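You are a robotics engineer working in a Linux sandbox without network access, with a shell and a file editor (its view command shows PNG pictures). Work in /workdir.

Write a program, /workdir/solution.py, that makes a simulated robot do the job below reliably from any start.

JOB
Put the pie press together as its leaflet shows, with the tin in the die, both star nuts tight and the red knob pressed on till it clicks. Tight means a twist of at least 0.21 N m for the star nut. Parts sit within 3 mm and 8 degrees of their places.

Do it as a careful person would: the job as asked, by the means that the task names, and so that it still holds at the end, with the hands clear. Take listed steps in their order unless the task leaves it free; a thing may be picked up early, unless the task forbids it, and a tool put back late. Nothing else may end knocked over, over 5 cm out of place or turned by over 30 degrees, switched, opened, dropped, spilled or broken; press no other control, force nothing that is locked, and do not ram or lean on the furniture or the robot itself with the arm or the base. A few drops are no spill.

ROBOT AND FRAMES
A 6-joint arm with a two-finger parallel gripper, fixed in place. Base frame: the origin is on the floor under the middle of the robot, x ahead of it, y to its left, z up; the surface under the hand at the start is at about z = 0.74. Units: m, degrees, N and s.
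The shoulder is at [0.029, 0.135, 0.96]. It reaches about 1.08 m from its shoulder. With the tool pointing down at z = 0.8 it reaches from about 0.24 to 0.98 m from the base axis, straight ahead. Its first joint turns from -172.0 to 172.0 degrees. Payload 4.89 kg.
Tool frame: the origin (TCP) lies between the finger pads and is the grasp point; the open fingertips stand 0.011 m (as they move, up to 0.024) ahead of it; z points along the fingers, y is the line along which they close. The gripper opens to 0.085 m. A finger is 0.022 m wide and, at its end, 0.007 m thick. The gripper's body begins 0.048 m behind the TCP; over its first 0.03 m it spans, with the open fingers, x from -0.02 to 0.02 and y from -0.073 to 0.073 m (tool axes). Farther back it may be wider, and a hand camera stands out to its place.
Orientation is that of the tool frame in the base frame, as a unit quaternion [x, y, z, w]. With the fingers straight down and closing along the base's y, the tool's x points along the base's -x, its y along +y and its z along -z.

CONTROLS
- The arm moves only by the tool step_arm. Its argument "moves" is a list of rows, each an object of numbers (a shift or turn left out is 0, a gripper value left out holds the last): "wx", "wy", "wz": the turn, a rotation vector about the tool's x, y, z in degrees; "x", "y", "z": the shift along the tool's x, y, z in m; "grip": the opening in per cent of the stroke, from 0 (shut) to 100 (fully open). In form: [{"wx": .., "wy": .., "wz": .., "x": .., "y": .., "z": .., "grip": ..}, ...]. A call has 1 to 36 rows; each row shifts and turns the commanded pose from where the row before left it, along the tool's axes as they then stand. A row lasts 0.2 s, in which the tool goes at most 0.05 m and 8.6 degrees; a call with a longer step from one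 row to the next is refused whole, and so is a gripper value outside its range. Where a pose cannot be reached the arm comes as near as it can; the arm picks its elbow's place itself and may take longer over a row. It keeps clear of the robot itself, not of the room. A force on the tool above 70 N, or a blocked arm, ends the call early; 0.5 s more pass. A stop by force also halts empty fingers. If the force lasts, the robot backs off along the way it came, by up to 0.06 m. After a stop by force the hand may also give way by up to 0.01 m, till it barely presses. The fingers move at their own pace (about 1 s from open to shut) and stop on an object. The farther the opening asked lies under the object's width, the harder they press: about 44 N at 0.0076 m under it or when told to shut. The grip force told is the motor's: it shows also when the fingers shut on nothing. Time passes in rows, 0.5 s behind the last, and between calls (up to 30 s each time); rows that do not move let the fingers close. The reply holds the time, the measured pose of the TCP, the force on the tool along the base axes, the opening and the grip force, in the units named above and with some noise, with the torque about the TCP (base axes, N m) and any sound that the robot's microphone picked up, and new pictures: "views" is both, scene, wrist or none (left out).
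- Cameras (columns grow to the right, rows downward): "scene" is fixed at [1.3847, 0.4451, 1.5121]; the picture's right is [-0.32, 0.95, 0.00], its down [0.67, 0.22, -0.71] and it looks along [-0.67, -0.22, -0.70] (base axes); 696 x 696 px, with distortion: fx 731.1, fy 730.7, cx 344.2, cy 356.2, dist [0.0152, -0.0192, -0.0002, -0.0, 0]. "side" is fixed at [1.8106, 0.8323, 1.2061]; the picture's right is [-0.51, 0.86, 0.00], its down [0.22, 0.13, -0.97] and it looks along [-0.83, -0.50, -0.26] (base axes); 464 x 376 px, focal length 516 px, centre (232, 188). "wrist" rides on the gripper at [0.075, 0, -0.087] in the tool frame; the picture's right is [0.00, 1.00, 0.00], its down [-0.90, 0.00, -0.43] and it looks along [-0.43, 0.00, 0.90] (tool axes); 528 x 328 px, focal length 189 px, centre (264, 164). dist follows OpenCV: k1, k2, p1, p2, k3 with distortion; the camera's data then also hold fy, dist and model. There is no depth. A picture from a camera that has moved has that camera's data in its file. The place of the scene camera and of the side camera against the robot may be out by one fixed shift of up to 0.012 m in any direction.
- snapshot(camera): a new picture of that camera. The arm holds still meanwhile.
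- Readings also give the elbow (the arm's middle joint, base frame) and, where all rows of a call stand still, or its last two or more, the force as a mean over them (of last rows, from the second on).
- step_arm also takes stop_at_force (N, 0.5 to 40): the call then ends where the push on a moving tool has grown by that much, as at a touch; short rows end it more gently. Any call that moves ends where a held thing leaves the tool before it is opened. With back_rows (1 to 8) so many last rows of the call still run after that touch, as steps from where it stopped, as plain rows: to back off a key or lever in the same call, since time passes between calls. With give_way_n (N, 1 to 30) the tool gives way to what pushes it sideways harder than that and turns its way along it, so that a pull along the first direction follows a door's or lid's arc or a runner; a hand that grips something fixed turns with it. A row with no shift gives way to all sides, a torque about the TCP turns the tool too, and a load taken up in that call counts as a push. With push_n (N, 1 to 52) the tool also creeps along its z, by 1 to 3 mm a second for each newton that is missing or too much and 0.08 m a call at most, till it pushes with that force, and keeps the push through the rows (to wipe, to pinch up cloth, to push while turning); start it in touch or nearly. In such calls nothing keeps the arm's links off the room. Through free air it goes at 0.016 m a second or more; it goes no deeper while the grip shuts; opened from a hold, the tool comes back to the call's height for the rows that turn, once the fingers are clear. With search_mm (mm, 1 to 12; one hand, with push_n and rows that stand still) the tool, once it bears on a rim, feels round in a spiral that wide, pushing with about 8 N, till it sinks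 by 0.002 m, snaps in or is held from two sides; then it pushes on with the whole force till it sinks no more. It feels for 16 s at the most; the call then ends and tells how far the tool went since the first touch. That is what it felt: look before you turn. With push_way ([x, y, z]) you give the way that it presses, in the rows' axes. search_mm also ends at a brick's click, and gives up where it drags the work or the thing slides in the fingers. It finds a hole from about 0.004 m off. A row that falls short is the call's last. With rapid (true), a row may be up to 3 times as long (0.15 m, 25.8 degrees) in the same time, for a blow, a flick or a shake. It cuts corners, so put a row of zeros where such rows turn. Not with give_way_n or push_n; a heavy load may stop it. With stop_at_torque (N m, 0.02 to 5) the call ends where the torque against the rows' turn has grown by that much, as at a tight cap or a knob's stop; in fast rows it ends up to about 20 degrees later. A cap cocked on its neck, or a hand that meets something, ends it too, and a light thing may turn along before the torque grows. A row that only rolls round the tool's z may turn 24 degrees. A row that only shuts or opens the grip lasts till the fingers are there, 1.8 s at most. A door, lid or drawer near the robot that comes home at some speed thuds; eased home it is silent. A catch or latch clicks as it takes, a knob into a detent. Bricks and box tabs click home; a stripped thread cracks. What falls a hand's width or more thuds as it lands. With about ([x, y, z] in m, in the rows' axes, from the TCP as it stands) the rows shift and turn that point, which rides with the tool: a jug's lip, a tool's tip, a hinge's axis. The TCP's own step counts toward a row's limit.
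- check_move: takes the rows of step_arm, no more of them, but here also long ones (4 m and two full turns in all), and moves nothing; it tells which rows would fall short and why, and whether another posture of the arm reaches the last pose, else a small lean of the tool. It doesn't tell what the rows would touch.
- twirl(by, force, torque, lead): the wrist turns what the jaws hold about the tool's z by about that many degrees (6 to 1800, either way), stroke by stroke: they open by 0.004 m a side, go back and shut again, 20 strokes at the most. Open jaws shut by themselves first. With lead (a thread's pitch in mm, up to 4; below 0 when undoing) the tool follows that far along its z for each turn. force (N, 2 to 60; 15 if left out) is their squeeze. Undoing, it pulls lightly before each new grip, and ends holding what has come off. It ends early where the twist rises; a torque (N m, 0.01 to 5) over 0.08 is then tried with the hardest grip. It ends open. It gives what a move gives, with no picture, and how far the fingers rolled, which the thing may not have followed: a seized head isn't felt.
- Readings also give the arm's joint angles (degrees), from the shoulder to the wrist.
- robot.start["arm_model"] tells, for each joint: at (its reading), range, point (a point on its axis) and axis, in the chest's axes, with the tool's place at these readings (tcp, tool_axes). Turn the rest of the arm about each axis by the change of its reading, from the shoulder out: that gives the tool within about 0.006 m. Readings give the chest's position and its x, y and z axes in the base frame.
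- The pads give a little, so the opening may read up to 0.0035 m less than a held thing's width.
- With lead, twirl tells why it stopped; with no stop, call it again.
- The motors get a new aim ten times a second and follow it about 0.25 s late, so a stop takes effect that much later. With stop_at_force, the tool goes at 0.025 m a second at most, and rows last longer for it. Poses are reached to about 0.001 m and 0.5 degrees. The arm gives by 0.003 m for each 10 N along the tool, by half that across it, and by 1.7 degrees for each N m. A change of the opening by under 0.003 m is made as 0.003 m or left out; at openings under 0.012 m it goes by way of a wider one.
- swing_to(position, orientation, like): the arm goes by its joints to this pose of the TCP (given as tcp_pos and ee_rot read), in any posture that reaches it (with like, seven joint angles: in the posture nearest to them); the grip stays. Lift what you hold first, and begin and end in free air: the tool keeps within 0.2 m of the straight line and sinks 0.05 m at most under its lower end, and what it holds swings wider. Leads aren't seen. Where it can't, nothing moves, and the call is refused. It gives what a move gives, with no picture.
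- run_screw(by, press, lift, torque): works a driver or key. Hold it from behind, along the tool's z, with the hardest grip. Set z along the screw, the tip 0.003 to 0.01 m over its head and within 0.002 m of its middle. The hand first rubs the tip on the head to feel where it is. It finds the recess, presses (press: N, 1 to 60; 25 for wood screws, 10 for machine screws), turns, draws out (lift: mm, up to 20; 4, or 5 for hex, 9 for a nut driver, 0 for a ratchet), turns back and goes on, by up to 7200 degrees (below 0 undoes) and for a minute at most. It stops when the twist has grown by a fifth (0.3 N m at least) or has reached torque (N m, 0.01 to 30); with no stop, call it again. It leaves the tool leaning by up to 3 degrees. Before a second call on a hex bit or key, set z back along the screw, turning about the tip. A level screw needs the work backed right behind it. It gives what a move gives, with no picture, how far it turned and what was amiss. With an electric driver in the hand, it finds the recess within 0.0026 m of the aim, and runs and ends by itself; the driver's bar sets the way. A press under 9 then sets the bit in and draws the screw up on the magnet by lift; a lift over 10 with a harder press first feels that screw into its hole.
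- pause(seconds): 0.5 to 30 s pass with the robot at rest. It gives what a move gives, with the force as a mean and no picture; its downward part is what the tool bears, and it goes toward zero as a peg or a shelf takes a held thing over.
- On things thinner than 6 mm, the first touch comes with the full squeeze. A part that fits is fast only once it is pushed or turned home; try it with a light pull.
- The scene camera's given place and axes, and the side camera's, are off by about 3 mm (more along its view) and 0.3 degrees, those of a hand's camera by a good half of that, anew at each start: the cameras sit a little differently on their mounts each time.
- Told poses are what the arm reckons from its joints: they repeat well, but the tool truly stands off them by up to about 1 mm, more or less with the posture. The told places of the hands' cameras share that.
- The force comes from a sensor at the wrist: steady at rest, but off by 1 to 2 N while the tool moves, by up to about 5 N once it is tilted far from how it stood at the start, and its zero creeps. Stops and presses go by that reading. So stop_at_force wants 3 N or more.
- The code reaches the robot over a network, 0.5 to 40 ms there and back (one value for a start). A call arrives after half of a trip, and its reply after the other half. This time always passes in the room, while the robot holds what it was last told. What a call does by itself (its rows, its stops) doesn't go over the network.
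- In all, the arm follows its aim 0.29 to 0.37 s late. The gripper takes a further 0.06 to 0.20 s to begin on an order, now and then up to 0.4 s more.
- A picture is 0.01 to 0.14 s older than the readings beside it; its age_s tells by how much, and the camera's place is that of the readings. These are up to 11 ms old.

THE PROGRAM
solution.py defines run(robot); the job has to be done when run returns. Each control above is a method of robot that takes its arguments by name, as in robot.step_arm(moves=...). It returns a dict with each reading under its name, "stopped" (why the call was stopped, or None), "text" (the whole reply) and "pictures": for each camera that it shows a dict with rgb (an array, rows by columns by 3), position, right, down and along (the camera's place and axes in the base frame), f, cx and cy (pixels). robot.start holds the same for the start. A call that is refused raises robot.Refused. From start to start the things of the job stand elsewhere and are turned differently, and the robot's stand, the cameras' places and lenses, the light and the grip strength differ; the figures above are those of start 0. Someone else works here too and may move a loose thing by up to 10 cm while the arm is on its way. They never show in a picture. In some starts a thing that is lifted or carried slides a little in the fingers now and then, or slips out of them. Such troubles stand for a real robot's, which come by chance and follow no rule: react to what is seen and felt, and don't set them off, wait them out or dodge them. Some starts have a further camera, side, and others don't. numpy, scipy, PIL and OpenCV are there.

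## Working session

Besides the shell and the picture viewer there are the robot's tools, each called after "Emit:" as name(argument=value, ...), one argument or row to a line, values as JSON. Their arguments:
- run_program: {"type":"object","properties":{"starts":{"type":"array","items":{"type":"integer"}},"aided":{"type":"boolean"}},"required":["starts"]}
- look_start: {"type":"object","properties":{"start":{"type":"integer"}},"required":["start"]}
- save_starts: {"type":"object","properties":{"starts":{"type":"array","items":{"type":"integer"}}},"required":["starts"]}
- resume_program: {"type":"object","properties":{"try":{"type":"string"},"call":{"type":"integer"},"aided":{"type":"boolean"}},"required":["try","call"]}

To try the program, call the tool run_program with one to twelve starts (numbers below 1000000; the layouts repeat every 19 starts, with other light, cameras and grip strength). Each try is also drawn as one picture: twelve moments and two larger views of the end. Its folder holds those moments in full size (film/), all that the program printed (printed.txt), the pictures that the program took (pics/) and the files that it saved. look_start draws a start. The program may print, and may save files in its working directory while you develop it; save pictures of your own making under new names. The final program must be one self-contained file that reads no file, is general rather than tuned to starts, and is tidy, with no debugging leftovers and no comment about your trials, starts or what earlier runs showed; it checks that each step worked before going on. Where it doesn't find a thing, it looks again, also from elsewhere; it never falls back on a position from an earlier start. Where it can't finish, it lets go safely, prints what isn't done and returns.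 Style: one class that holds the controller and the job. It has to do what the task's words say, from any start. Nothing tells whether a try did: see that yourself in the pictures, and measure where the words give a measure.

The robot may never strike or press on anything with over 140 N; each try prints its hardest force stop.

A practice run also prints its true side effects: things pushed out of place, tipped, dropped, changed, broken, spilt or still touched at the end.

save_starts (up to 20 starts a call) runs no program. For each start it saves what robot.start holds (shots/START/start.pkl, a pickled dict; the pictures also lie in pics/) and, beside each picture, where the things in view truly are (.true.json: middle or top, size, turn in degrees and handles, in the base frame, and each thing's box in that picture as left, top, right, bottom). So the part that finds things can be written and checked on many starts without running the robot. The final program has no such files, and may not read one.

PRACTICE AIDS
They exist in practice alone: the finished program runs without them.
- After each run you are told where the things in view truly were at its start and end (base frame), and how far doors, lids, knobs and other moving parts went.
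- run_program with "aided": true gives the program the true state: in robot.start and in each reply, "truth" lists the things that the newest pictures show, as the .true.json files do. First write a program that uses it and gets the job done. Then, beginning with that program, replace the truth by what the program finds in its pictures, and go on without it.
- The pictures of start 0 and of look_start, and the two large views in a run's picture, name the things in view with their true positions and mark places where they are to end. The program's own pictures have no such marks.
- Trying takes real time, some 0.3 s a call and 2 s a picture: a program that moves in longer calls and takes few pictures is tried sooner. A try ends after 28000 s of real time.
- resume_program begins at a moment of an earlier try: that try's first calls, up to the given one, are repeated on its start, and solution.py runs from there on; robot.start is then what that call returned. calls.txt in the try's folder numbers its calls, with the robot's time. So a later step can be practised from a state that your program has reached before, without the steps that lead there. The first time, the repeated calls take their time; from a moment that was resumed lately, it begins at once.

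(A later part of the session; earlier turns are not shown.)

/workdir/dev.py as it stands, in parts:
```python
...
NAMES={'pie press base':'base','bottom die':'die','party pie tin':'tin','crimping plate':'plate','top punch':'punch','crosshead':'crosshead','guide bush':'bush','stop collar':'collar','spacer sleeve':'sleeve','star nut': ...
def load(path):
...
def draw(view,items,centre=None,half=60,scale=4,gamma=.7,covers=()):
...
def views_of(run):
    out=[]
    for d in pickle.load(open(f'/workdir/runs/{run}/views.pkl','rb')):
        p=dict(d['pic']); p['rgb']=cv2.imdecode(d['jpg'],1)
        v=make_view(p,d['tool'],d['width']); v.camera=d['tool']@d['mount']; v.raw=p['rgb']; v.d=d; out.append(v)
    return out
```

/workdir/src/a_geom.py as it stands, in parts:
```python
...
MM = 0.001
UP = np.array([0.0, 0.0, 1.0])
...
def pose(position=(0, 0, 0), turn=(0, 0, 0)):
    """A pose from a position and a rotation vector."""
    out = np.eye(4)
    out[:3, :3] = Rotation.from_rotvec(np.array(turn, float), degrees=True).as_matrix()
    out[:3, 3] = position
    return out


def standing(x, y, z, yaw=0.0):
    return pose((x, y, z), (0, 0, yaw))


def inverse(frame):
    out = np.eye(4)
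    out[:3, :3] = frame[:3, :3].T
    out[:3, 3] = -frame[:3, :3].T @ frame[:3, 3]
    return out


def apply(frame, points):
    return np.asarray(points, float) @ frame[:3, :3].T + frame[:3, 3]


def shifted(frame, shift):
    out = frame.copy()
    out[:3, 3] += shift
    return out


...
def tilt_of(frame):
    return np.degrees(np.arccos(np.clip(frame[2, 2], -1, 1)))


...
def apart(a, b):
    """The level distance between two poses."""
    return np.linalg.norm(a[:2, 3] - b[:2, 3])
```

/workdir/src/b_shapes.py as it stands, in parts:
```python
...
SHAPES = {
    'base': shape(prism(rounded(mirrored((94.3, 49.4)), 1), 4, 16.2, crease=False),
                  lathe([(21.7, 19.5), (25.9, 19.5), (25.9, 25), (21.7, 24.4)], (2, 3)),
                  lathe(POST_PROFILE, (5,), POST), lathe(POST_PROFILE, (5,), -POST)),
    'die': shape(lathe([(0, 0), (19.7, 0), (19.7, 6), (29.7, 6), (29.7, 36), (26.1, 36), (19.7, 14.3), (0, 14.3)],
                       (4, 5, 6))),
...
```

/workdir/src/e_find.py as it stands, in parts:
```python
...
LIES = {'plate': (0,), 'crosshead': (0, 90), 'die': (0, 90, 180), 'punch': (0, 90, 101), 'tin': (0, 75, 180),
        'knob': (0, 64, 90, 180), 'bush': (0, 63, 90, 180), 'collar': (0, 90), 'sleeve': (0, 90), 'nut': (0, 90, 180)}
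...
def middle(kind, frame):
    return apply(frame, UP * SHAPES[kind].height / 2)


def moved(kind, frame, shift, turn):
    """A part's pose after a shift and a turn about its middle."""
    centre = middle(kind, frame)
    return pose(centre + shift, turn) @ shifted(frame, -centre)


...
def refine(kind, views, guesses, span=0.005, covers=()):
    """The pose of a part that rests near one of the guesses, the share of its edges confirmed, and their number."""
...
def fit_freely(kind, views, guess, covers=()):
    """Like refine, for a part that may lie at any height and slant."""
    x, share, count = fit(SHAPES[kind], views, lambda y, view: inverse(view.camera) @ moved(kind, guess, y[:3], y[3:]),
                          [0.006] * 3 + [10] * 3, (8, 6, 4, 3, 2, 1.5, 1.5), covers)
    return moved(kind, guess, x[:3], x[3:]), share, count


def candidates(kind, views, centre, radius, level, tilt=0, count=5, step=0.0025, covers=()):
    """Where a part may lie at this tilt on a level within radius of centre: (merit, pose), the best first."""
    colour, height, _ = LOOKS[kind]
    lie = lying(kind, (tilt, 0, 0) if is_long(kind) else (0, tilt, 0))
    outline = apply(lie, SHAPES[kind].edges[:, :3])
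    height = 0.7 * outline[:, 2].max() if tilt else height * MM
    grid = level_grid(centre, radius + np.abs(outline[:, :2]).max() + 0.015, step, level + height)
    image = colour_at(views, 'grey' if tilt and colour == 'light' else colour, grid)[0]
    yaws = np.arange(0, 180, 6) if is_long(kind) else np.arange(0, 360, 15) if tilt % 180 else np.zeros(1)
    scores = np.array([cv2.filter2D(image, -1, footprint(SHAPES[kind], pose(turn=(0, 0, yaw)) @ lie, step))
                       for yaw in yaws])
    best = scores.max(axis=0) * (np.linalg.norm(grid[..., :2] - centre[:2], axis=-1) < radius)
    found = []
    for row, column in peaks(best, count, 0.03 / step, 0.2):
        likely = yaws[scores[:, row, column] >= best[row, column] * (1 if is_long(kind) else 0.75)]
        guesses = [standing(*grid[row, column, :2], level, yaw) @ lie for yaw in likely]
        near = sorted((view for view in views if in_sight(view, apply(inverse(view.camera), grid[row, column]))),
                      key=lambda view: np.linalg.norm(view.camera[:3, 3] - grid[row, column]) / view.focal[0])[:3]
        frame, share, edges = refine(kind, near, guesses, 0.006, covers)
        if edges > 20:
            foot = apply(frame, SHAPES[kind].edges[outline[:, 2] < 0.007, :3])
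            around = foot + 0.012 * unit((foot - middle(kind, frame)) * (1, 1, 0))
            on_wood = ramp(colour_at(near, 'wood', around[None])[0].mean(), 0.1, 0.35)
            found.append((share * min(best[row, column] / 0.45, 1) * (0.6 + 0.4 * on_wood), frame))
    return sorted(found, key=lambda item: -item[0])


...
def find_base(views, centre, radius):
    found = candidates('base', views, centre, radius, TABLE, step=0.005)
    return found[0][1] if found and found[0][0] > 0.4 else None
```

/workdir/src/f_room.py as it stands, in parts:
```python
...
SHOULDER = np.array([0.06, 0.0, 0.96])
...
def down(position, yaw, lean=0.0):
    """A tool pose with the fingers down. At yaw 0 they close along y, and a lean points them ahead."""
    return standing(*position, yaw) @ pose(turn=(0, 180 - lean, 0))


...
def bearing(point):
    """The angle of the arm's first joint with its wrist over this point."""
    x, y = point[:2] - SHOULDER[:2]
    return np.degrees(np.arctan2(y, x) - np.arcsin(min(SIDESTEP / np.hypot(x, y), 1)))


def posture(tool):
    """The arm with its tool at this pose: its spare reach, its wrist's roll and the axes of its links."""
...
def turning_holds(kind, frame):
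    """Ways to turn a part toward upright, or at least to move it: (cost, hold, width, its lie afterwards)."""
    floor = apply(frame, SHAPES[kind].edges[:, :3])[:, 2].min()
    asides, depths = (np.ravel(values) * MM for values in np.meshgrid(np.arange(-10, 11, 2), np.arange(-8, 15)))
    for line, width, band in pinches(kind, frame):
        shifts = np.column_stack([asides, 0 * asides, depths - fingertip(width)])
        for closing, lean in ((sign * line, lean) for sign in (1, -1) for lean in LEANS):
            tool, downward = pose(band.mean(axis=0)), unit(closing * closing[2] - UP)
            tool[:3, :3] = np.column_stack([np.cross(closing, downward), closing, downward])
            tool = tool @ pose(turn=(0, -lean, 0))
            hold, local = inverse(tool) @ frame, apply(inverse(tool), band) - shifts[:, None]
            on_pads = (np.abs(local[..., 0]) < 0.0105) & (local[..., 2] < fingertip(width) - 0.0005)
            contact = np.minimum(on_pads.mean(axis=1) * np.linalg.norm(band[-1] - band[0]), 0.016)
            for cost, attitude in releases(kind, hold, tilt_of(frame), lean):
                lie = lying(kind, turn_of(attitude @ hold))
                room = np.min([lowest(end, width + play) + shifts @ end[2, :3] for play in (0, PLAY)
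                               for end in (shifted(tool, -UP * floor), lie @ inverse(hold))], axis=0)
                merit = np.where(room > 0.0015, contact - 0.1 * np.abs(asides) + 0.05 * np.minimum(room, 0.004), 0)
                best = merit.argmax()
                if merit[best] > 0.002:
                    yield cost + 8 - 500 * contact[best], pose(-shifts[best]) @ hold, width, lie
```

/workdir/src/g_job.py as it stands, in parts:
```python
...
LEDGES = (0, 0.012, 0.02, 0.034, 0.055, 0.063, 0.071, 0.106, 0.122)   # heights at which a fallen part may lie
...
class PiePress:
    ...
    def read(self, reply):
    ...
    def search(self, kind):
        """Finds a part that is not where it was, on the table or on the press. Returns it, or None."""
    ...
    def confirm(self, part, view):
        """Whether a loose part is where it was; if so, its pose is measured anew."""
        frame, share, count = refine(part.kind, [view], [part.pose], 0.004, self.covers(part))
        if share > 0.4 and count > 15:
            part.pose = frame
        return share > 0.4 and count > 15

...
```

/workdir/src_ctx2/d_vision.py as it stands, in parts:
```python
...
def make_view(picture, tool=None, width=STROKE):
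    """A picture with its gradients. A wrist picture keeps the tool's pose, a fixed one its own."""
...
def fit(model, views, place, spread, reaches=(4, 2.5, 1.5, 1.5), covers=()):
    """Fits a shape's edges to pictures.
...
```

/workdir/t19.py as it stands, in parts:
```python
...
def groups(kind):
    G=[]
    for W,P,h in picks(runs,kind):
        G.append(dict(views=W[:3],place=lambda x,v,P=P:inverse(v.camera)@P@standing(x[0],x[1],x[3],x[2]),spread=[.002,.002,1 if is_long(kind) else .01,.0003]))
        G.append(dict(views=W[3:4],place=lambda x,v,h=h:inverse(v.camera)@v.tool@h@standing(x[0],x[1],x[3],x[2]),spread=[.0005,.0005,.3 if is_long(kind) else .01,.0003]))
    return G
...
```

View /workdir/v/b.png

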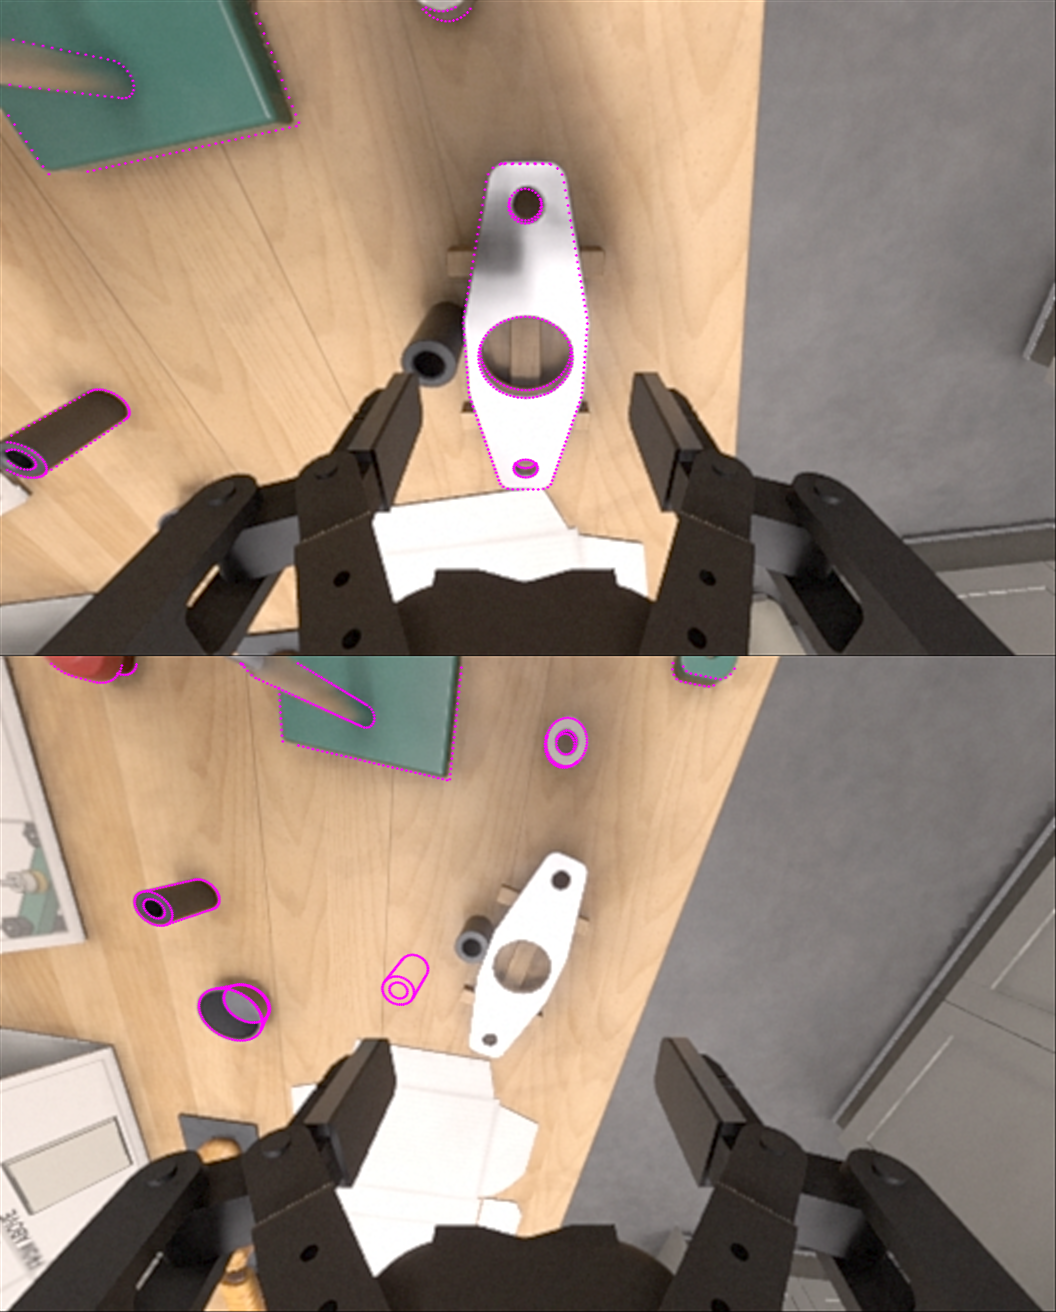

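View /workdir/v/a.png

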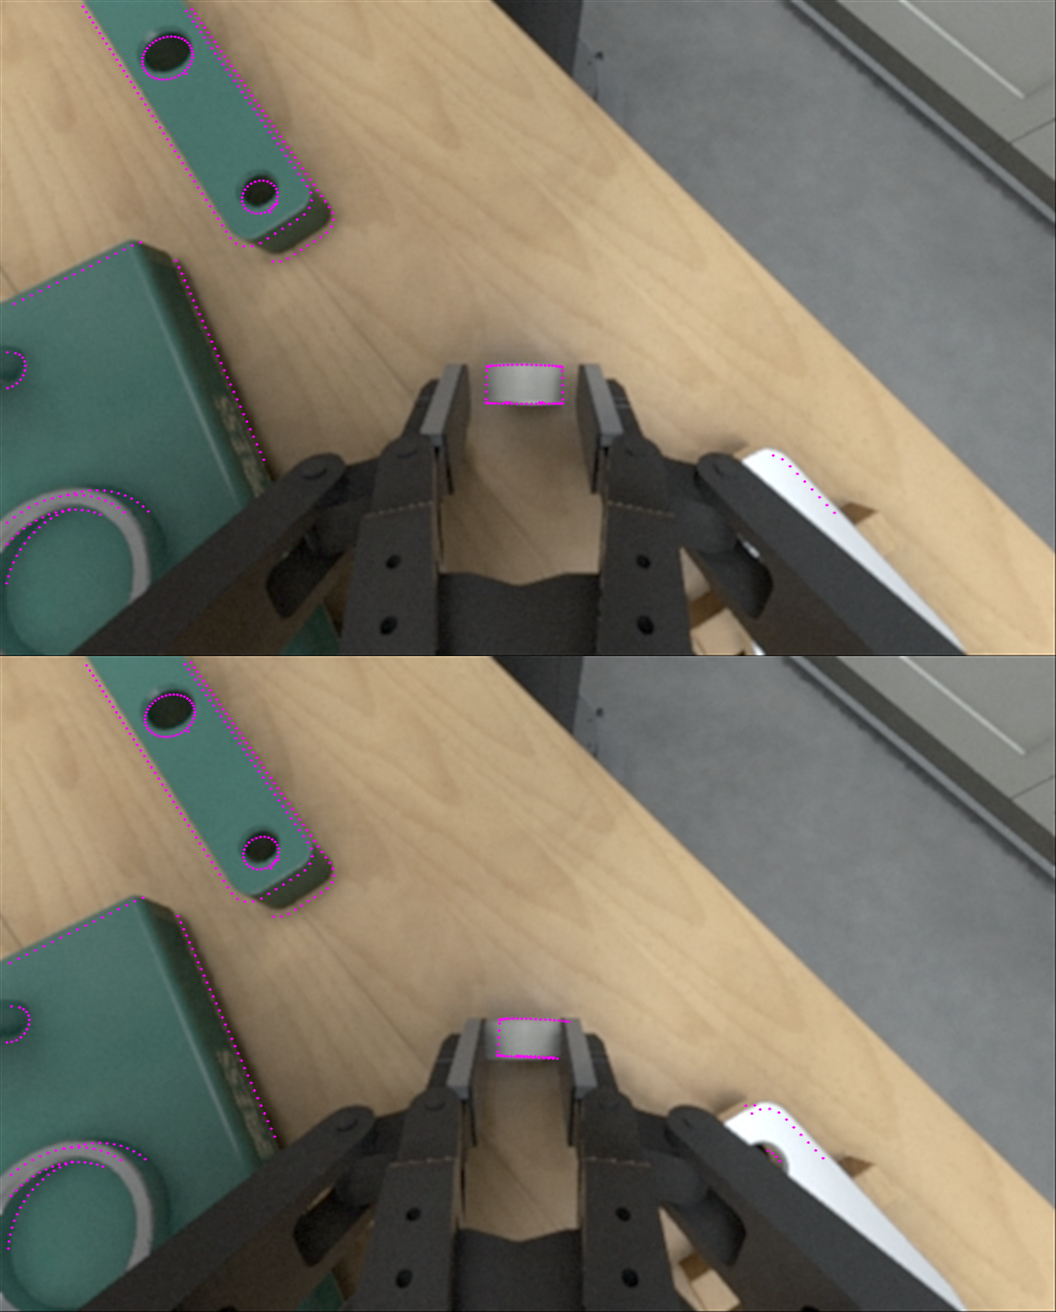

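```bash
cd /workdir && sed -n 700,803p runs/016_start7/log.txt | cut -c1-170 | grep -v "^ *#" | awk 'length>0' | head -90
```

```text
  V87 #257 <421.2 -421.5 815.5 h56.3 l9.7> 
  candidates collar -> ((0.2178 <419.4 -423.3 737.2 y-0.0 t0.0>))
  fit_freely collar -> (<417.3 -424.7 739.7 y-0.6 t14.9> 0.2827 366)
  candidates collar -> ((0.5821 <424.4 -415.5 750.0 y-121.1 t90.0>))
  fit_freely collar -> (<422.8 -416.8 750.2 y-120.6 t79.5> 0.5068 269)
  candidates collar -> ((0.2374 <418.5 -421.0 749.2 y-0.0 t0.0>))
  fit_freely collar -> (<417.3 -420.9 747.9 y-0.1 t10.7> 0.2691 369)
  candidates collar -> ((0.3097 <422.1 -424.9 762.0 y58.9 t90.0>))
  fit_freely collar -> (<421.8 -425.9 767.7 y-120.8 t103.6> 0.4242 250)
  candidates collar -> ((0.1183 <423.3 -419.8 757.2 y-0.0 t0.0>))
  fit_freely collar -> (<424.6 -419.4 758.9 y-0.1 t3.5> 0.1984 369)
  candidates collar -> ((0.1447 <421.2 -422.7 770.0 y56.1 t90.0>))
  fit_freely collar -> (<421.8 -425.9 767.7 y-122.3 t103.6> 0.4191 244)
  candidates collar -> ((0.09515 <409.3 -410.3 784.0 y53.7 t90.0>))
  fit_freely collar -> (<408.9 -411.0 784.2 y-130.5 t98.0> 0.1821 290)
  candidates collar -> ((0.05673 <405.4 -385.0 792.2 y-0.0 t0.0>))
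  fit_freely collar -> (<406.0 -383.1 790.3 y-0.1 t5.1> 0.1532 352)
  candidates collar -> ((0.12 <403.6 -403.7 805.0 y66.0 t90.0>) (0.09523 <451.0 -432.4 805.0 y75.7 t90.0>))
  fit_freely collar -> (<403.1 -404.1 806.6 y-118.1 t101.8> 0.2148 291)
  fit_freely collar -> (<449.3 -432.7 806.5 y-109.6 t98.3> 0.1996 297)
  candidates collar -> ((0.0815 <403.4 -395.8 800.2 y0.0 t0.0>) (0.0593 <448.6 -426.1 800.2 y0.0 t0.0>))
  fit_freely collar -> (<402.6 -397.3 801.3 y-0.3 t9.4> 0.1766 355)
  fit_freely collar -> (<448.3 -426.4 801.6 y0.0 t3.5> 0.143 362)
  candidates collar -> ((0.1397 <404.2 -388.2 813.0 y-97.9 t90.0>) (0.08933 <455.7 -429.6 813.0 y78.8 t90.0>))
  fit_freely collar -> (<402.2 -389.1 818.4 y86.0 t103.5> 0.3477 284)
  fit_freely collar -> (<455.8 -429.9 814.9 y-98.2 t90.6> 0.1772 255)
  candidates collar -> ((0.08044 <404.2 -386.0 808.2 y-0.0 t0.0>))
  fit_freely collar -> (<404.9 -386.4 808.5 y-0.1 t3.8> 0.1699 343)
  candidates collar -> ((0.0929 <460.8 -424.6 821.0 y-61.9 t90.0>) (0.08272 <403.7 -381.1 821.0 y173.3 t90.0>))
  fit_freely collar -> (<462.9 -423.1 823.1 y119.0 t93.8> 0.1782 228)
  fit_freely collar -> (<404.0 -381.4 823.1 y-7.7 t91.7> 0.1208 205)
  candidates collar -> ((0.09161 <392.5 -400.5 843.2 y0.0 t0.0>) (0.05867 <387.8 -433.7 843.2 y-0.0 t0.0>))
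  fit_freely collar -> (<391.1 -400.4 845.6 y-0.2 t8.2> 0.1981 234)
  fit_freely collar -> (<387.9 -432.7 843.4 y0.0 t3.9> 0.1532 304)
  candidates collar -> ((0.09243 <388.5 -378.8 856.0 y-41.1 t90.0>) (0.07646 <391.2 -447.0 856.0 y169.0 t90.0>))
  fit_freely collar -> (<388.8 -380.4 856.7 y-112.2 t90.0> 0.1791 165)
  fit_freely collar -> (<391.8 -445.9 855.2 y-9.9 t94.1> 0.1855 231)
  candidates collar -> ((0.1203 <412.8 -392.3 859.2 y0.0 t0.0>) (0.06412 <400.6 -453.8 859.2 y0.0 t0.0>))
  fit_freely collar -> (<411.1 -391.6 860.1 y-0.1 t9.6> 0.1976 208)
  fit_freely collar -> (<399.3 -454.0 858.5 y-0.2 t6.6> 0.1462 258)
  candidates collar -> ((0.2211 <429.5 -448.6 872.0 y145.3 t90.0>) (0.2042 <467.3 -397.6 872.0 y-130.1 t90.0>))
  fit_freely collar -> (<429.4 -448.7 871.3 y145.4 t89.5> 0.2492 182)
  fit_freely collar -> (<466.4 -396.6 872.8 y50.1 t91.4> 0.2704 113)
 = <422.8 -416.8 749.8 y-120.6 t79.5>
= collar
TRUTH collar [([0.421, -0.42, 0.752], 90)] found ('[0.4199, -0.4219, 0.7509]', 80)
plan_grasp collar <0.0 0.0 132.2 y0.0 t0.0>
turn_part collar
 plan_turn collar
 = (<10.6 0.0 23.3 h0.1 l49.5> 0.0253 <616.8 -757.0 739.3 y-0.1 t9.5>)
 pick collar <10.6 0.0 23.3 h0.1 l49.5> 0.0253
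  travel <412.4 -434.9 824.7 h-120.0 l30.0> 0.0373
  V88 #260 <412.0 -435.4 824.8 h-120.0 l30.1> 
  refine collar -> (<423.7 -415.8 749.8 y-119.6 t79.5> 0.4372 115)
  V89 #263 <413.9 -433.7 765.8 h-119.0 l30.1> 
  refine collar -> (<424.2 -415.4 749.8 y-120.7 t79.5> 0.3904 113)
 = False
search collar
 travel <413.6 -433.7 940.0 h-64.7 l0.0> 0.085
 V90 #267 <414.0 -433.3 940.2 h-65.0 l0.1> 
 candidates collar -> ((0.2886 <423.0 -422.3 737.2 y-0.0 t0.0>) (0.2488 <189.1 -572.5 737.2 y-0.0 t0.0>) (0.1596 <752.6 -486.8 737.2 y-0.0 t0.0>))
 candidates collar -> ((0.71 <422.3 -723.1 750.0 y-176.3 t90.0>) (0.6112 <893.9 -367.3 750.0 y-91.1 t90.0>) (0.582 <426.7 -417.0 750.0 y-123.1 t90.0>))
 examine collar [0.4164, -0.7235, 0.75] 0.04 0.07547
  travel <416.4 -723.5 815.5 h166.7 l10.0> 0.085
  V91 #269 <416.4 -723.8 816.2 h166.7 l9.9> 
  travel <416.4 -723.5 855.5 h-73.3 l10.0> 0.085
  V92 #271 <415.9 -723.9 856.0 h-73.5 l10.1> 
  travel <416.4 -723.5 815.5 h46.7 l10.0> 0.085
  V93 #273 <416.2 -723.9 815.4 h46.3 l9.7> 
  candidates collar -> ((0.07141 <379.8 -687.1 805.0 y-23.8 t90.0>))
  fit_freely collar -> (<378.1 -687.3 805.1 y156.9 t98.6> 0.19 232)
  candidates collar -> ((0.0696 <397.6 -697.7 800.2 y0.0 t0.0>))
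  fit_freely collar -> (<400.1 -699.1 799.7 y0.5 t16.7> 0.1731 344)
  candidates collar -> ((0.1084 <379.2 -686.8 813.0 y-17.3 t90.0>))
  fit_freely collar -> (<378.0 -685.9 813.2 y161.7 t97.9> 0.2168 198)
  candidates collar -> ((0.1175 <396.5 -693.0 808.2 y-0.0 t0.0>))
  fit_freely collar -> (<394.7 -692.0 806.9 y0.7 t13.8> 0.1992 328)
  candidates collar -> ((0.1614 <419.7 -698.6 821.0 y-148.8 t90.0>) (0.1102 <422.2 -749.8 821.0 y-115.5 t90.0>))
  fit_freely collar -> (<418.8 -699.3 821.4 y-123.4 t89.9> 0.2518 260)
  fit_freely collar -> (<421.9 -749.9 822.4 y64.4 t93.9> 0.1847 266)
  candidates collar -> ((0.1247 <452.0 -732.1 843.2 y-0.0 t0.0>) (0.1086 <394.4 -741.2 843.2 y0.0 t0.0>))
  fit_freely collar -> (<451.4 -733.6 842.8 y0.1 t4.4> 0.1747 213)
  fit_freely collar -> (<392.6 -741.2 844.1 y0.1 t3.8> 0.2175 193)
  candidates collar -> ((0.26 <391.9 -720.3 856.0 y-83.7 t90.0>) (0.1848 <441.0 -717.1 856.0 y-75.6 t90.0>))
  fit_freely collar -> (<391.8 -721.5 855.0 y-82.5 t81.8> 0.2615 125)
  fit_freely collar -> (<440.8 -718.1 855.8 y-76.9 t82.2> 0.1842 146)
  candidates collar -> ((0.1611 <394.4 -717.1 859.2 y-0.0 t0.0>) (0.1553 <441.0 -718.0 859.2 y-0.0 t0.0>))
  fit_freely collar -> (<393.5 -718.6 858.2 y0.3 t8.7> 0.3093 113)
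  fit_freely collar -> (<441.1 -719.1 860.0 y-0.0 t3.6> 0.1816 147)
  candidates collar -> ((0.2311 <436.0 -717.8 872.0 y-161.0 t90.0>) (0.1523 <388.2 -714.8 872.0 y65.8 t90.0>))
```

```bash
cd /workdir && cat > t25.py <<'EOF'
from dev import *
V=views_of('016_start7')
f=standing(.4228,-.4168,.7498,-120.6)@pose(turn=(0,79.5,0))
c=np.array([.421,-.42,.752])
ims=[draw(V[i],[],c,40,4) for i in (85,86,87,88,89)]
cv2.imwrite('v/a.png',np.hstack(ims))
EOF
python3 t25.py
```

```text
(no output)
```

View /workdir/v/a.png

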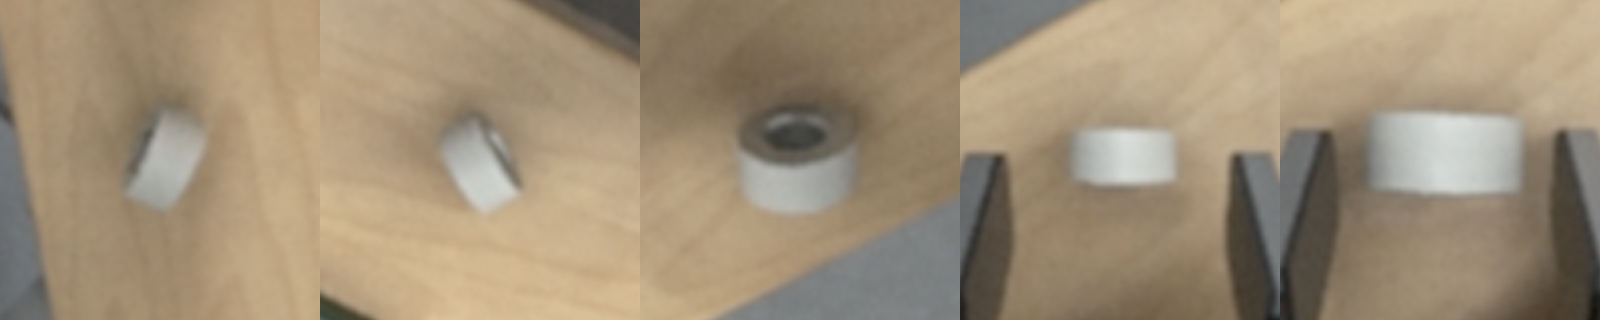

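```bash
cd /workdir && cat > t26.py <<'EOF'
from dev import *
import re
def P(s):
    x,y,z,h,l=map(float,re.match(r'<(\S+) (\S+) (\S+) [hy](\S+) [lt](\S+)>',s).groups()); return np.array([x,y,z])*MM,h,l
for run in sorted(glob.glob('runs/01[36]_start*')):
    L=open(run+'/log.txt').read().split('\n')
    lf=[l for l in L if 'find_leaflet' in l][0]; m=re.search('<.*>',lf)
    if not m: print(run,'no leaflet'); continue
    p,h,_=P(m.group(0)); F=standing(*p,h)
    ys=[];hit=[]
    for l in L:
        m=re.search(r'#\d+ t\d+ \S+ (<.*?>)',l)
        if m:
            p,h,le=P(m.group(1)); T=down(p,h,le); y=apply(inverse(F),np.vstack(posture(T).links))[:,1]
            (hit if 'leant' in l and 'blocked' in l else ys).append((y[:6].max(),y[7]))
    print(run,lf.strip()[-32:],'max free %.3f elbow %.3f'%tuple(np.max(ys,0)),'hits',np.round(np.array(hit)[:,0],3) if hit else '')
EOF
python3 t26.py
```

```text
runs/013_start10  <578.5 -51.1 740.0 y179.6 t0.0> max free 0.042 elbow -0.009 hits 
runs/013_start12 704.5 -456.7 740.0 y-138.0 t0.0> max free -0.089 elbow -0.476 hits 
runs/013_start13 664.1 -125.7 740.0 y-177.0 t0.0> max free 0.038 elbow -0.069 hits 
runs/013_start16 <570.4 -113.1 740.0 y176.6 t0.0> max free 0.047 elbow -0.024 hits 
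runs/013_start18 <514.8 -91.8 740.0 y-179.2 t0.0> max free 0.048 elbow -0.030 hits 
runs/013_start4  <441.4 -83.4 740.0 y178.4 t0.0> max free 0.052 elbow -0.018 hits 
runs/013_start5 <617.4 -118.8 740.0 y179.6 t0.0> max free 0.045 elbow -0.040 hits 
runs/013_start6 <544.0 -51.7 740.0 y-178.2 t0.0> max free 0.051 elbow -0.013 hits 
runs/013_start7 423.1 -889.7 740.0 y-176.6 t0.0> max free -0.118 elbow -0.529 hits 
runs/013_start8 <526.7 -80.0 740.0 y-174.4 t0.0> max free 0.051 elbow -0.042 hits 
runs/016_start0  <654.0 -49.9 740.0 y178.4 t0.0> max free 0.126 elbow 0.047 hits [0.2   0.201 0.201]
runs/016_start13 664.4 -125.2 740.0 y-177.0 t0.0> max free 0.077 elbow -0.057 hits [0.171 0.172 0.17  0.168 0.169 0.17  0.175 0.168 0.165]
runs/016_start2 506.0 -138.6 740.0 y-178.2 t0.0> max free 0.109 elbow 0.007 hits 
runs/016_start4  <441.3 -83.0 740.0 y178.4 t0.0> max free 0.096 elbow 0.049 hits 
runs/016_start7 422.8 -890.0 740.0 y-176.2 t0.0> max free -0.052 elbow -0.515 hits 
runs/016_start9 <490.1 -154.5 740.0 y177.0 t0.0> max free 0.204 elbow 0.040 hits 
```

```bash
cd /workdir && cat > t27.py <<'EOF'
from dev import *
import json
for i in range(19):
    s=pickle.load(open(f'shots/{i}/start.pkl','rb'))
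    T={}
    for g in glob.glob(f'shots/{i}/pics/*.true.json'):
        d=json.load(open(g)); d=d if isinstance(d,list) else d.get('things',d)
        for t in d: T.setdefault(t['name'],t)
    b=np.array(T['pie press base']['centre']); p=np.array(s['tcp_pos'])
    g=find_base([make_view(s['pictures']['scene'])], np.array([0.3, 0.0]), 0.95)
    print(i,p,'bearing tcp %.0f base %.0f'%(bearing(p),bearing(b)),'r %.2f'%np.hypot(*(b-SHOULDER)[:2]),'d %.2f'%np.hypot(*(b-p)[:2]),'guess',None if g is None else round(np.hypot(*(g[:2,3]-b[:2]))*1000))
EOF
python3 t27.py
```

```text
0 [0.5064 0.2393 0.9915] bearing tcp 13 base 4 r 0.69 d 0.22 guess 4
1 [0.5276 0.1887 1.0178] bearing tcp 7 base 5 r 0.64 d 0.14 guess 12
2 [0.4034 0.4357 1.0079] bearing tcp 38 base -2 r 0.60 d 0.41 guess 12
3 [0.4623 0.332  1.025 ] bearing tcp 25 base -6 r 0.64 d 0.35 guess 8
4 [0.474  0.2333 1.0799] bearing tcp 13 base 2 r 0.57 d 0.15 guess 12
5 [0.5535 0.0874 1.0352] bearing tcp -5 base 2 r 0.66 d 0.16 guess 8
6 [0.5066 0.2404 0.9908] bearing tcp 13 base 5 r 0.65 d 0.18 guess 30
7 [ 0.2283 -0.3923  1.0612] bearing tcp -85 base -66 r 0.74 d 0.34 guess 10
8 [0.5466 0.1246 0.9879] bearing tcp -1 base 4 r 0.68 d 0.18 guess 5
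9 [ 0.5586 -0.0422  1.0585] bearing tcp -20 base -6 r 0.57 d 0.14 guess 7
10 [0.3454 0.2854 1.0919] bearing tcp 26 base 3 r 0.69 d 0.40 guess 7
11 [ 0.5323 -0.0828  1.0166] bearing tcp -26 base 4 r 0.65 d 0.30 guess 8
12 [ 0.5997 -0.0035  1.0296] bearing tcp -15 base -29 r 0.61 d 0.17 guess 6
13 [ 0.5482 -0.1161  1.0873] bearing tcp -29 base -1 r 0.63 d 0.27 guess 17
14 [0.4212 0.3799 1.0995] bearing tcp 32 base -1 r 0.64 d 0.37 guess 15
15 [0.5313 0.1782 1.0017] bearing tcp 5 base 3 r 0.65 d 0.15 guess 10
16 [ 0.4223 -0.1675  1.0201] bearing tcp -44 base -1 r 0.57 d 0.35 guess 17
17 [0.6339 0.004  1.0617] bearing tcp -13 base 3 r 0.70 d 0.20 guess 11
18 [ 0.5693 -0.2075  1.0398] bearing tcp -36 base -3 r 0.56 d 0.32 guess 13
```

```bash
cd /workdir && python3 - <<'EOF'
import re
s=open('src/e_find.py').read()
new='''def identify(kind, views, guess, covers):
    """The pose of a part near a guess, and the share of its edges that at least two of the views confirm."""
    def confirmed(frame):
        fits = [fit(SHAPES[kind], [view], lambda x, _: inverse(view.camera) @ shifted(frame, x), [0.0003] * 3,
                    (1.5, 1.5), covers) for view in views]
        return sorted(share * min(count / 25, 1) for _, share, count in fits)[-2]
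    resting, free = refine(kind, views, [guess], 0.002, covers)[0], fit_freely(kind, views, guess, covers)
    return max((confirmed(resting), resting), (confirmed(free) - 0.04, free), key=lambda item: item[0])


def candidates('''
s=s.replace('def candidates(',new,1)
s=s.replace('''    x, share, count = fit(SHAPES[kind], views, lambda y, view: inverse(view.camera) @ moved(kind, guess, y[:3], y[3:]),
                          [0.006] * 3 + [10] * 3, (8, 6, 4, 3, 2, 1.5, 1.5), covers)
    return moved(kind, guess, x[:3], x[3:]), share, count''','''    x = fit(SHAPES[kind], views, lambda y, view: inverse(view.camera) @ moved(kind, guess, y[:3], y[3:]),
            [0.006] * 3 + [10] * 3, (8, 6, 4, 3, 2, 1.5, 1.5), covers)[0]
    return moved(kind, guess, x[:3], x[3:])''')
open('src/e_find.py','w').write(s)
EOF
cat > t28.py <<'EOF'
from dev import *
import re,sys,time
def cases(run):
    L=open(f'runs/{run}/log.txt').read().split('\n'); V=views_of(run)
    for i,l in enumerate(L):
        m=re.match(r' *examine (\w+) (\[.*\]) (\S+) (\S+)',l)
        if m:
            idx=[int(x.group(1)) for x in (re.match(r' *V(\d+) ',k) for k in L[i:i+16]) if x][:3]
            yield m.group(1),np.array(eval(m.group(2))),float(m.group(3)),[V[k] for k in idx]
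if __name__=='__main__':
  out=[]
  for run in sys.argv[1:]:
    for kind,spot,radius,views in cases(run):
        things=views[-1].d['things']; covers=[(SHAPES[k],f) for k,f in things if apart(f,views[-1].tool)<.2]
        T=[t for v in views for t in v.d['truth'] or [] if NAMES.get(t['name'])==kind]
        base=views[0].d['base']; res=[]; t0=time.time()
        for level in base[2,3]+np.array(LEDGES):
            for tilt in LIES[kind]:
                for merit,guess in candidates(kind,views,spot,radius,level,tilt,2,covers=covers):
                    if merit<.1: continue
                    s,f=identify(kind,views,guess,covers)
                    c=middle(kind,f)+UP*.0034
                    if any(np.linalg.norm(middle(kind,f)-middle(*t))<.012 for t in things[1:]): continue
                    ok=any(np.linalg.norm(c-t['centre'])<(.012 if kind=='punch' else .005) and min(abs(tilt_of(f)-t['tilt']),abs(180-tilt_of(f)-t['tilt']) if kind in('plate','crosshead','sleeve','collar') else 99)<7 for t in T)
                    res.append((s,ok,merit,round((level-base[2,3])*1000),round(tilt_of(f))))
            if any(r[0]>.62 for r in res): break
        g=max([r for r in res if r[1]],default=None); b=max([r for r in res if not r[1]],default=None)
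        f=lambda r: '-' if r is None else '%.2f m%.2f L%d t%d'%(r[0],*r[2:])
        near=any(np.linalg.norm(spot[:2]-t['centre'][:2])<radius+.01 for t in T)
        print(run[4:],views[0].d['call'],kind,'near' if near else 'none','good',f(g),'| bad',f(b),'%.0fs'%(time.time()-t0),flush=True)
EOF
(python3 t28.py 016_start0 016_start2 016_start4 > v/o1.txt 2>&1 &) ; python3 t28.py 016_start7 016_start9 016_start13 > v/o2.txt 2>&1; sleep 20; cat v/o1.txt v/o2.txt
```

```text
start0 33 nut near good 0.80 m0.65 L0 t0 | bad 0.25 m0.28 L0 t90 3s
start0 57 nut none good - | bad 0.35 m0.28 L0 t180 20s
start0 71 nut none good - | bad - 0s
start0 79 nut none good - | bad 0.00 m0.37 L12 t0 4s
start0 85 nut none good - | bad - 0s
start0 93 nut none good - | bad 0.22 m0.13 L71 t90 5s
start0 99 nut none good - | bad 0.36 m0.35 L0 t172 6s
start0 119 die near good 0.61 m0.59 L0 t179 | bad 0.35 m0.25 L0 t1 13s
start0 142 die near good 0.79 m0.70 L0 t0 | bad 0.51 m0.30 L0 t180 3s
start0 163 collar near good 0.75 m0.71 L0 t90 | bad 0.23 m0.25 L0 t0 1s
start0 186 collar near good 0.81 m0.69 L0 t1 | bad 0.35 m0.22 L0 t92 2s
start0 206 punch near good 0.74 m0.65 L0 t0 | bad 0.29 m0.22 L0 t112 2s
start0 237 plate near good 0.77 m0.29 L0 t0 | bad - 1s
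start2 33 nut near good 0.80 m0.67 L0 t0 | bad 0.37 m0.32 L0 t90 3s
start2 53 nut none good - | bad 0.39 m0.18 L20 t90 16s
start2 63 nut none good - | bad 0.35 m0.20 L0 t174 21s
start2 71 nut none good - | bad 0.41 m0.43 L20 t90 15s
start2 77 nut none good - | bad 0.35 m0.34 L20 t87 17s
start2 83 nut none good - | bad 0.27 m0.18 L71 t95 12s
start2 102 nut none good - | bad 0.38 m0.30 L0 t171 15s
start2 112 nut none good - | bad 0.25 m0.24 L0 t0 9s
start2 135 die none good - | bad 0.64 m0.64 L0 t178 2s
start2 158 die near good 0.62 m0.60 L0 t180 | bad 0.36 m0.30 L0 t1 13s
start2 181 die near good 0.59 m0.35 L12 t90 | bad 0.30 m0.22 L0 t164 14s
start2 204 die near good 0.78 m0.70 L0 t0 | bad 0.49 m0.33 L0 t179 2s
start2 224 bush near good 0.69 m0.64 L0 t90 | bad 0.33 m0.30 L0 t63 3s
start7 33 crosshead near good 0.84 m0.77 L0 t0 | bad 0.20 m0.20 L0 t90 1s
start7 53 bush none good - | bad 0.72 m0.65 L0 t180 4s
start7 76 bush near good 0.67 m0.64 L0 t63 | bad 0.33 m0.32 L0 t0 4s
start7 99 bush near good 0.76 m0.67 L0 t0 | bad 0.40 m0.29 L0 t42 4s
start7 119 bush near good 0.55 m0.53 L0 t180 | bad 0.55 m0.45 L0 t4 16s
start7 147 bush near good 0.63 m0.55 L0 t90 | bad 0.28 m0.30 L0 t0 4s
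start7 170 bush near good 0.74 m0.70 L0 t0 | bad 0.38 m0.32 L0 t44 4s
start7 192 die near good 0.56 m0.56 L0 t180 | bad 0.32 m0.27 L0 t1 13s
start7 215 die near good 0.69 m0.62 L0 t0 | bad 0.45 m0.25 L0 t180 3s
start7 235 collar near good 0.57 m0.55 L0 t90 | bad 0.30 m0.13 L71 t95 6s
start7 253 collar near good 0.64 m0.58 L0 t90 | bad 0.22 m0.22 L0 t15 1s
start7 269 collar none good - | bad 0.27 m0.16 L71 t90 5s
start7 280 collar none good - | bad 0.17 m0.20 L0 t90 3s
start7 300 knob near good 0.70 m0.56 L0 t90 | bad 0.41 m0.43 L0 t0 3s
start7 319 knob near good 0.80 m0.70 L0 t180 | bad 0.68 m0.31 L0 t4 3s
start7 342 knob near good 0.75 m0.63 L0 t64 | bad 0.39 m0.41 L0 t11 3s
start7 365 knob near good 0.84 m0.78 L0 t0 | bad 0.45 m0.40 L0 t90 3s
start9 33 nut near good 0.64 m0.59 L0 t180 | bad 0.64 m0.30 L0 t1 3s
start9 56 nut near good 0.66 m0.51 L0 t92 | bad 0.33 m0.29 L0 t10 3s
start9 71 nut near good 0.64 m0.57 L0 t91 | bad 0.32 m0.26 L0 t165 3s
start9 94 nut near good 0.78 m0.61 L0 t2 | bad 0.25 m0.30 L0 t180 3s
start9 115 knob near good 0.86 m0.80 L0 t0 | bad 0.40 m0.39 L0 t90 3s
start9 136 crosshead near good 0.84 m0.75 L0 t0 | bad 0.37 m0.35 L0 t95 1s
start9 160 die near good 0.58 m0.55 L0 t180 | bad 0.34 m0.27 L12 t169 10s
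start9 183 die near good 0.47 m0.46 L0 t93 | bad 0.26 m0.27 L12 t90 9s
start9 206 die near good 0.80 m0.69 L0 t0 | bad 0.50 m0.28 L0 t179 2s
start9 226 tin near good 0.68 m0.66 L0 t0 | bad 0.30 m0.34 L0 t180 2s
start9 246 nut near good 0.66 m0.54 L0 t90 | bad 0.31 m0.26 L0 t0 4s
start9 269 nut near good 0.66 m0.58 L0 t93 | bad 0.27 m0.27 L0 t11 3s
start9 284 nut near good 0.65 m0.57 L0 t92 | bad 0.28 m0.27 L0 t8 3s
start9 299 nut near good 0.62 m0.58 L0 t91 | bad 0.29 m0.28 L0 t14 3s
start9 314 nut near good 0.65 m0.58 L0 t92 | bad 0.29 m0.24 L0 t7 3s
start9 329 nut near good 0.62 m0.58 L0 t92 | bad 0.29 m0.26 L0 t9 3s
start13 33 crosshead near good 0.86 m0.70 L0 t0 | bad 0.38 m0.30 L0 t95 1s
start13 45 knob near good 0.84 m0.80 L0 t0 | bad 0.45 m0.45 L0 t90 3s
start13 76 punch none good - | bad - 2s
start13 86 punch none good - | bad 0.30 m0.28 L0 t102 14s
start13 92 punch near good 0.71 m0.26 L12 t0 | bad 0.53 m0.25 L0 t1 6s
start13 116 bush none good - | bad - 1s
start13 132 bush none good - | bad - 1s
start13 140 bush none good - | bad - 1s
start13 146 bush none good - | bad 0.00 m0.21 L0 t180 1s
start13 152 bush near good 0.66 m0.23 L12 t63 | bad 0.35 m0.21 L12 t180 6s
start13 175 bush near good 0.73 m0.66 L0 t90 | bad 0.30 m0.26 L0 t173 4s
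start13 198 bush near good 0.76 m0.64 L0 t1 | bad 0.37 m0.36 L0 t180 4s
start13 218 collar near good 0.82 m0.68 L0 t0 | bad 0.33 m0.33 L0 t90 2s
start13 238 die near good 0.77 m0.46 L0 t5 | bad 0.48 m0.31 L0 t171 2s
```

```bash
cd /workdir && cat t21.py | head -30; python3 t21.py > v/o1.txt; sed -i 's/fingertip(width) - 0.0005)/fingertip(width) - 0.002)/' src/f_room.py; python3 t21.py > v/o2.txt; cut -c1-150 v/o1.txt; echo; cut -c1-150 v/o2.txt
```

```text
from dev import *
import time
for k in LIES:
    for tilt in LIES[k]:
        P=standing(.6,.1,TABLE,20)@lying(k,(tilt,0,0) if is_long(k) else (0,tilt,0)); t=time.time()
        H=sorted(turning_holds(k,P),key=lambda h:h[0])
        H=[h for h in H[:60] if clearance(P@inverse(h[1]),h[2]+PLAY,apply(P,SKINS[k]))>.002]
        if not H: print(k,tilt,'none'); continue
        c,h,w,l=H[0]; T=P@inverse(h); T2=l@inverse(h)
        print(k,tilt,'n',len(H),'cost %.1f w %.1f lean %.0f -> %.0f tilt after %.0f low %.1f %.1f'%(c,w*1e3,-np.degrees(np.arcsin(T[2,0])),-np.degrees(np.arcsin(T2[2,0])),tilt_of(l),(lowest(T,w)-TABLE)*1e3,lowest(T2,w)*1e3),'%.1fs'%(time.time()-t))
for y in (0,50,-120):
  for l in (0,30,-40):
    T=down((.6,.2,.8),bearing(np.array([.6,.2,.8]))+y,l); print(y,l,round(posture(T).roll,1),round(wrap(heading(T)-posture(T).bearing),1))
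plate 0 n 60 cost 5.2 w 58.0 lean -0 -> 0 tilt after 0 low 2.0 2.0 0.1s
crosshead 0 n 60 cost 1.4 w 32.0 lean -0 -> 0 tilt after 0 low 1.8 1.8 0.1s
crosshead 90 n 2 cost 0.0 w 15.6 lean -0 -> -0 tilt after 125 low 16.0 8.4 0.0s
die 0 n 60 cost 0.0 w 59.6 lean -0 -> 0 tilt after 0 low 19.0 19.0 0.8s
die 90 n 60 cost 4.6 w 59.6 lean 40 -> -50 tilt after 0 low 20.3 10.6 0.1s
die 180 n 60 cost 14.6 w 59.6 lean -50 -> 40 tilt after 90 low 4.6 20.3 0.4s
punch 0 none
punch 90 n 58 cost 4.6 w 43.2 lean 40 -> -50 tilt after 0 low 9.9 15.7 0.1s
punch 101 n 40 cost 6.8 w 43.2 lean 40 -> -50 tilt after 11 low 11.8 19.1 0.0s
tin 0 n 60 cost 3.8 w 48.0 lean -0 -> 0 tilt after 0 low 11.2 11.2 0.8s
tin 75 n 60 cost 6.9 w 48.0 lean 40 -> -35 tilt after 0 low 12.7 6.6 0.1s
tin 180 n 60 cost 20.0 w 48.0 lean 40 -> -50 tilt after 90 low 2.0 7.4 0.4s
knob 0 n 60 cost 2.5 w 39.5 lean -0 -> 0 tilt after 0 low 16.5 16.5 0.9s
knob 64 n 60 cost 5.1 w 39.5 lean 30 -> -35 tilt after 1 low 9.5 11.5 0.1s
knob 90 n 60 cost 7.1 w 39.5 lean 40 -> -50 tilt after 0 low 8.6 10.9 0.1s
knob 180 n 60 cost 17.1 w 39.5 lean -50 -> 40 tilt after 90 low 2.4 7.3 0.4s
bush 0 n 60 cost 3.0 w 29.3 lean -0 -> 0 tilt after 0 low 11.0 11.0 0.9s
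bush 63 n 60 cost 5.6 w 29.3 lean 30 -> -30 tilt after 3 low 5.9 7.6 0.1s
bush 90 n 60 cost 7.6 w 29.3 lean 40 -> -50 tilt after 0 low 4.5 6.0 0.1s
bush 180 n 60 cost 19.8 w 29.3 lean -50 -> 40 tilt after 90 low 2.0 1.7 0.5s
collar 0 n 60 cost 3.2 w 25.3 lean -0 -> 0 tilt after 0 low 2.0 2.0 0.9s
collar 90 n 60 cost 8.4 w 25.3 lean 30 -> -50 tilt after 10 low 1.7 2.4 0.1s
sleeve 0 n 60 cost 0.0 w 23.3 lean -0 -> 0 tilt after 0 low 26.3 26.3 0.8s
sleeve 90 n 60 cost 4.6 w 23.3 lean 40 -> -50 tilt after 0 low 2.1 11.0 0.1s
nut 0 n 60 cost 2.5 w 31.5 lean -0 -> 0 tilt after 0 low 4.5 4.5 0.8s
nut 90 n 60 cost 7.1 w 31.5 lean 40 -> -50 tilt after 0 low 1.9 1.9 0.1s
nut 180 n 60 cost 18.7 w 31.5 lean -50 -> 40 tilt after 90 low 1.7 1.6 0.4s
0 0 -0.0 0.0
0 30 -0.0 0.0
0 -40 -0.0 0.0
50 0 50.0 50.0
50 30 57.6 61.2
50 -40 32.7 39.9
-120 0 -120.0 -120.0
-120 30 -133.5 -129.4
-120 -40 -107.8 -103.8
r good 0.81 m0.74 L0 t1 | bad 0.41 m0.39 L0 t90 3s
start4 142 bush near good 0.77 m0.61 L0 t1 | bad 0.39 m0.35 L0 t49 3s
start4 154 nut near good 0.77 m0.53 L0 t90 | bad 0.29 m0.31 L0 t0 2s
start4 186 plate near good 0.71 m0.38 L0 t1 | bad - 1s

plate 0 n 60 cost 6.0 w 58.0 lean -0 -> 0 tilt after 0 low 2.0 2.0 0.1s
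crosshead 0 n 60 cost 2.2 w 32.0 lean -0 -> 0 tilt after 0 low 1.8 1.8 0.1s
crosshead 90 n 2 cost 0.0 w 15.6 lean -0 -> -0 tilt after 125 low 14.0 6.7 0.0s
die 0 n 60 cost 0.0 w 59.6 lean -0 -> 0 tilt after 0 low 18.0 18.0 0.9s
die 90 n 60 cost 4.6 w 59.6 lean 40 -> -50 tilt after 0 low 19.6 10.0 0.1s
die 180 n 60 cost 14.6 w 59.6 lean -50 -> 40 tilt after 90 low 4.0 19.6 0.4s
punch 0 none
punch 90 n 58 cost 4.6 w 43.2 lean 40 -> -50 tilt after 0 low 8.4 14.4 0.1s
punch 101 n 40 cost 6.8 w 43.2 lean 40 -> -50 tilt after 11 low 11.1 18.4 0.0s
tin 0 n 60 cost 3.8 w 48.0 lean -0 -> 0 tilt after 0 low 9.2 9.2 0.8s
tin 75 n 60 cost 6.9 w 48.0 lean 40 -> -35 tilt after 0 low 11.2 5.0 0.1s
tin 180 n 60 cost 20.2 w 48.0 lean -50 -> 40 tilt after 90 low 1.5 9.0 0.4s
knob 0 n 60 cost 2.5 w 39.5 lean -0 -> 0 tilt after 0 low 14.5 14.5 0.8s
knob 64 n 60 cost 5.1 w 39.5 lean 30 -> -35 tilt after 1 low 8.6 10.7 0.1s
knob 90 n 60 cost 7.1 w 39.5 lean 40 -> -50 tilt after 0 low 7.8 10.2 0.1s
knob 180 n 60 cost 17.1 w 39.5 lean -50 -> 40 tilt after 90 low 1.7 6.5 0.4s
bush 0 n 60 cost 3.0 w 29.3 lean -0 -> 0 tilt after 0 low 10.0 10.0 0.8s
bush 63 n 60 cost 5.6 w 29.3 lean 30 -> -30 tilt after 3 low 4.2 5.9 0.1s
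bush 90 n 60 cost 7.6 w 29.3 lean 40 -> -50 tilt after 0 low 3.0 4.7 0.1s
bush 180 n 60 cost 20.8 w 29.3 lean -50 -> 40 tilt after 90 low 2.0 1.7 0.4s
collar 0 n 60 cost 4.1 w 25.3 lean -0 -> 0 tilt after 0 low 2.0 2.0 0.8s
collar 90 n 60 cost 9.4 w 25.3 lean 25 -> -50 tilt after 15 low 2.0 2.7 0.1s
sleeve 0 n 60 cost 0.0 w 23.3 lean -0 -> 0 tilt after 0 low 24.3 24.3 0.8s
sleeve 90 n 60 cost 4.6 w 23.3 lean -50 -> 40 tilt after 180 low 1.5 15.6 0.1s
nut 0 n 60 cost 2.5 w 31.5 lean -0 -> 0 tilt after 0 low 2.5 2.5 0.8s
nut 90 n 60 cost 7.6 w 31.5 lean 40 -> -50 tilt after 0 low 1.9 1.9 0.1s
nut 180 n 60 cost 19.8 w 31.5 lean -50 -> 40 tilt after 90 low 1.7 1.6 0.4s
0 0 -0.0 0.0
0 30 -0.0 0.0
0 -40 -0.0 0.0
50 0 50.0 50.0
50 30 57.6 61.2
50 -40 32.7 39.9
-120 0 -120.0 -120.0
-120 30 -133.5 -129.4
-120 -40 -107.8 -103.8
```

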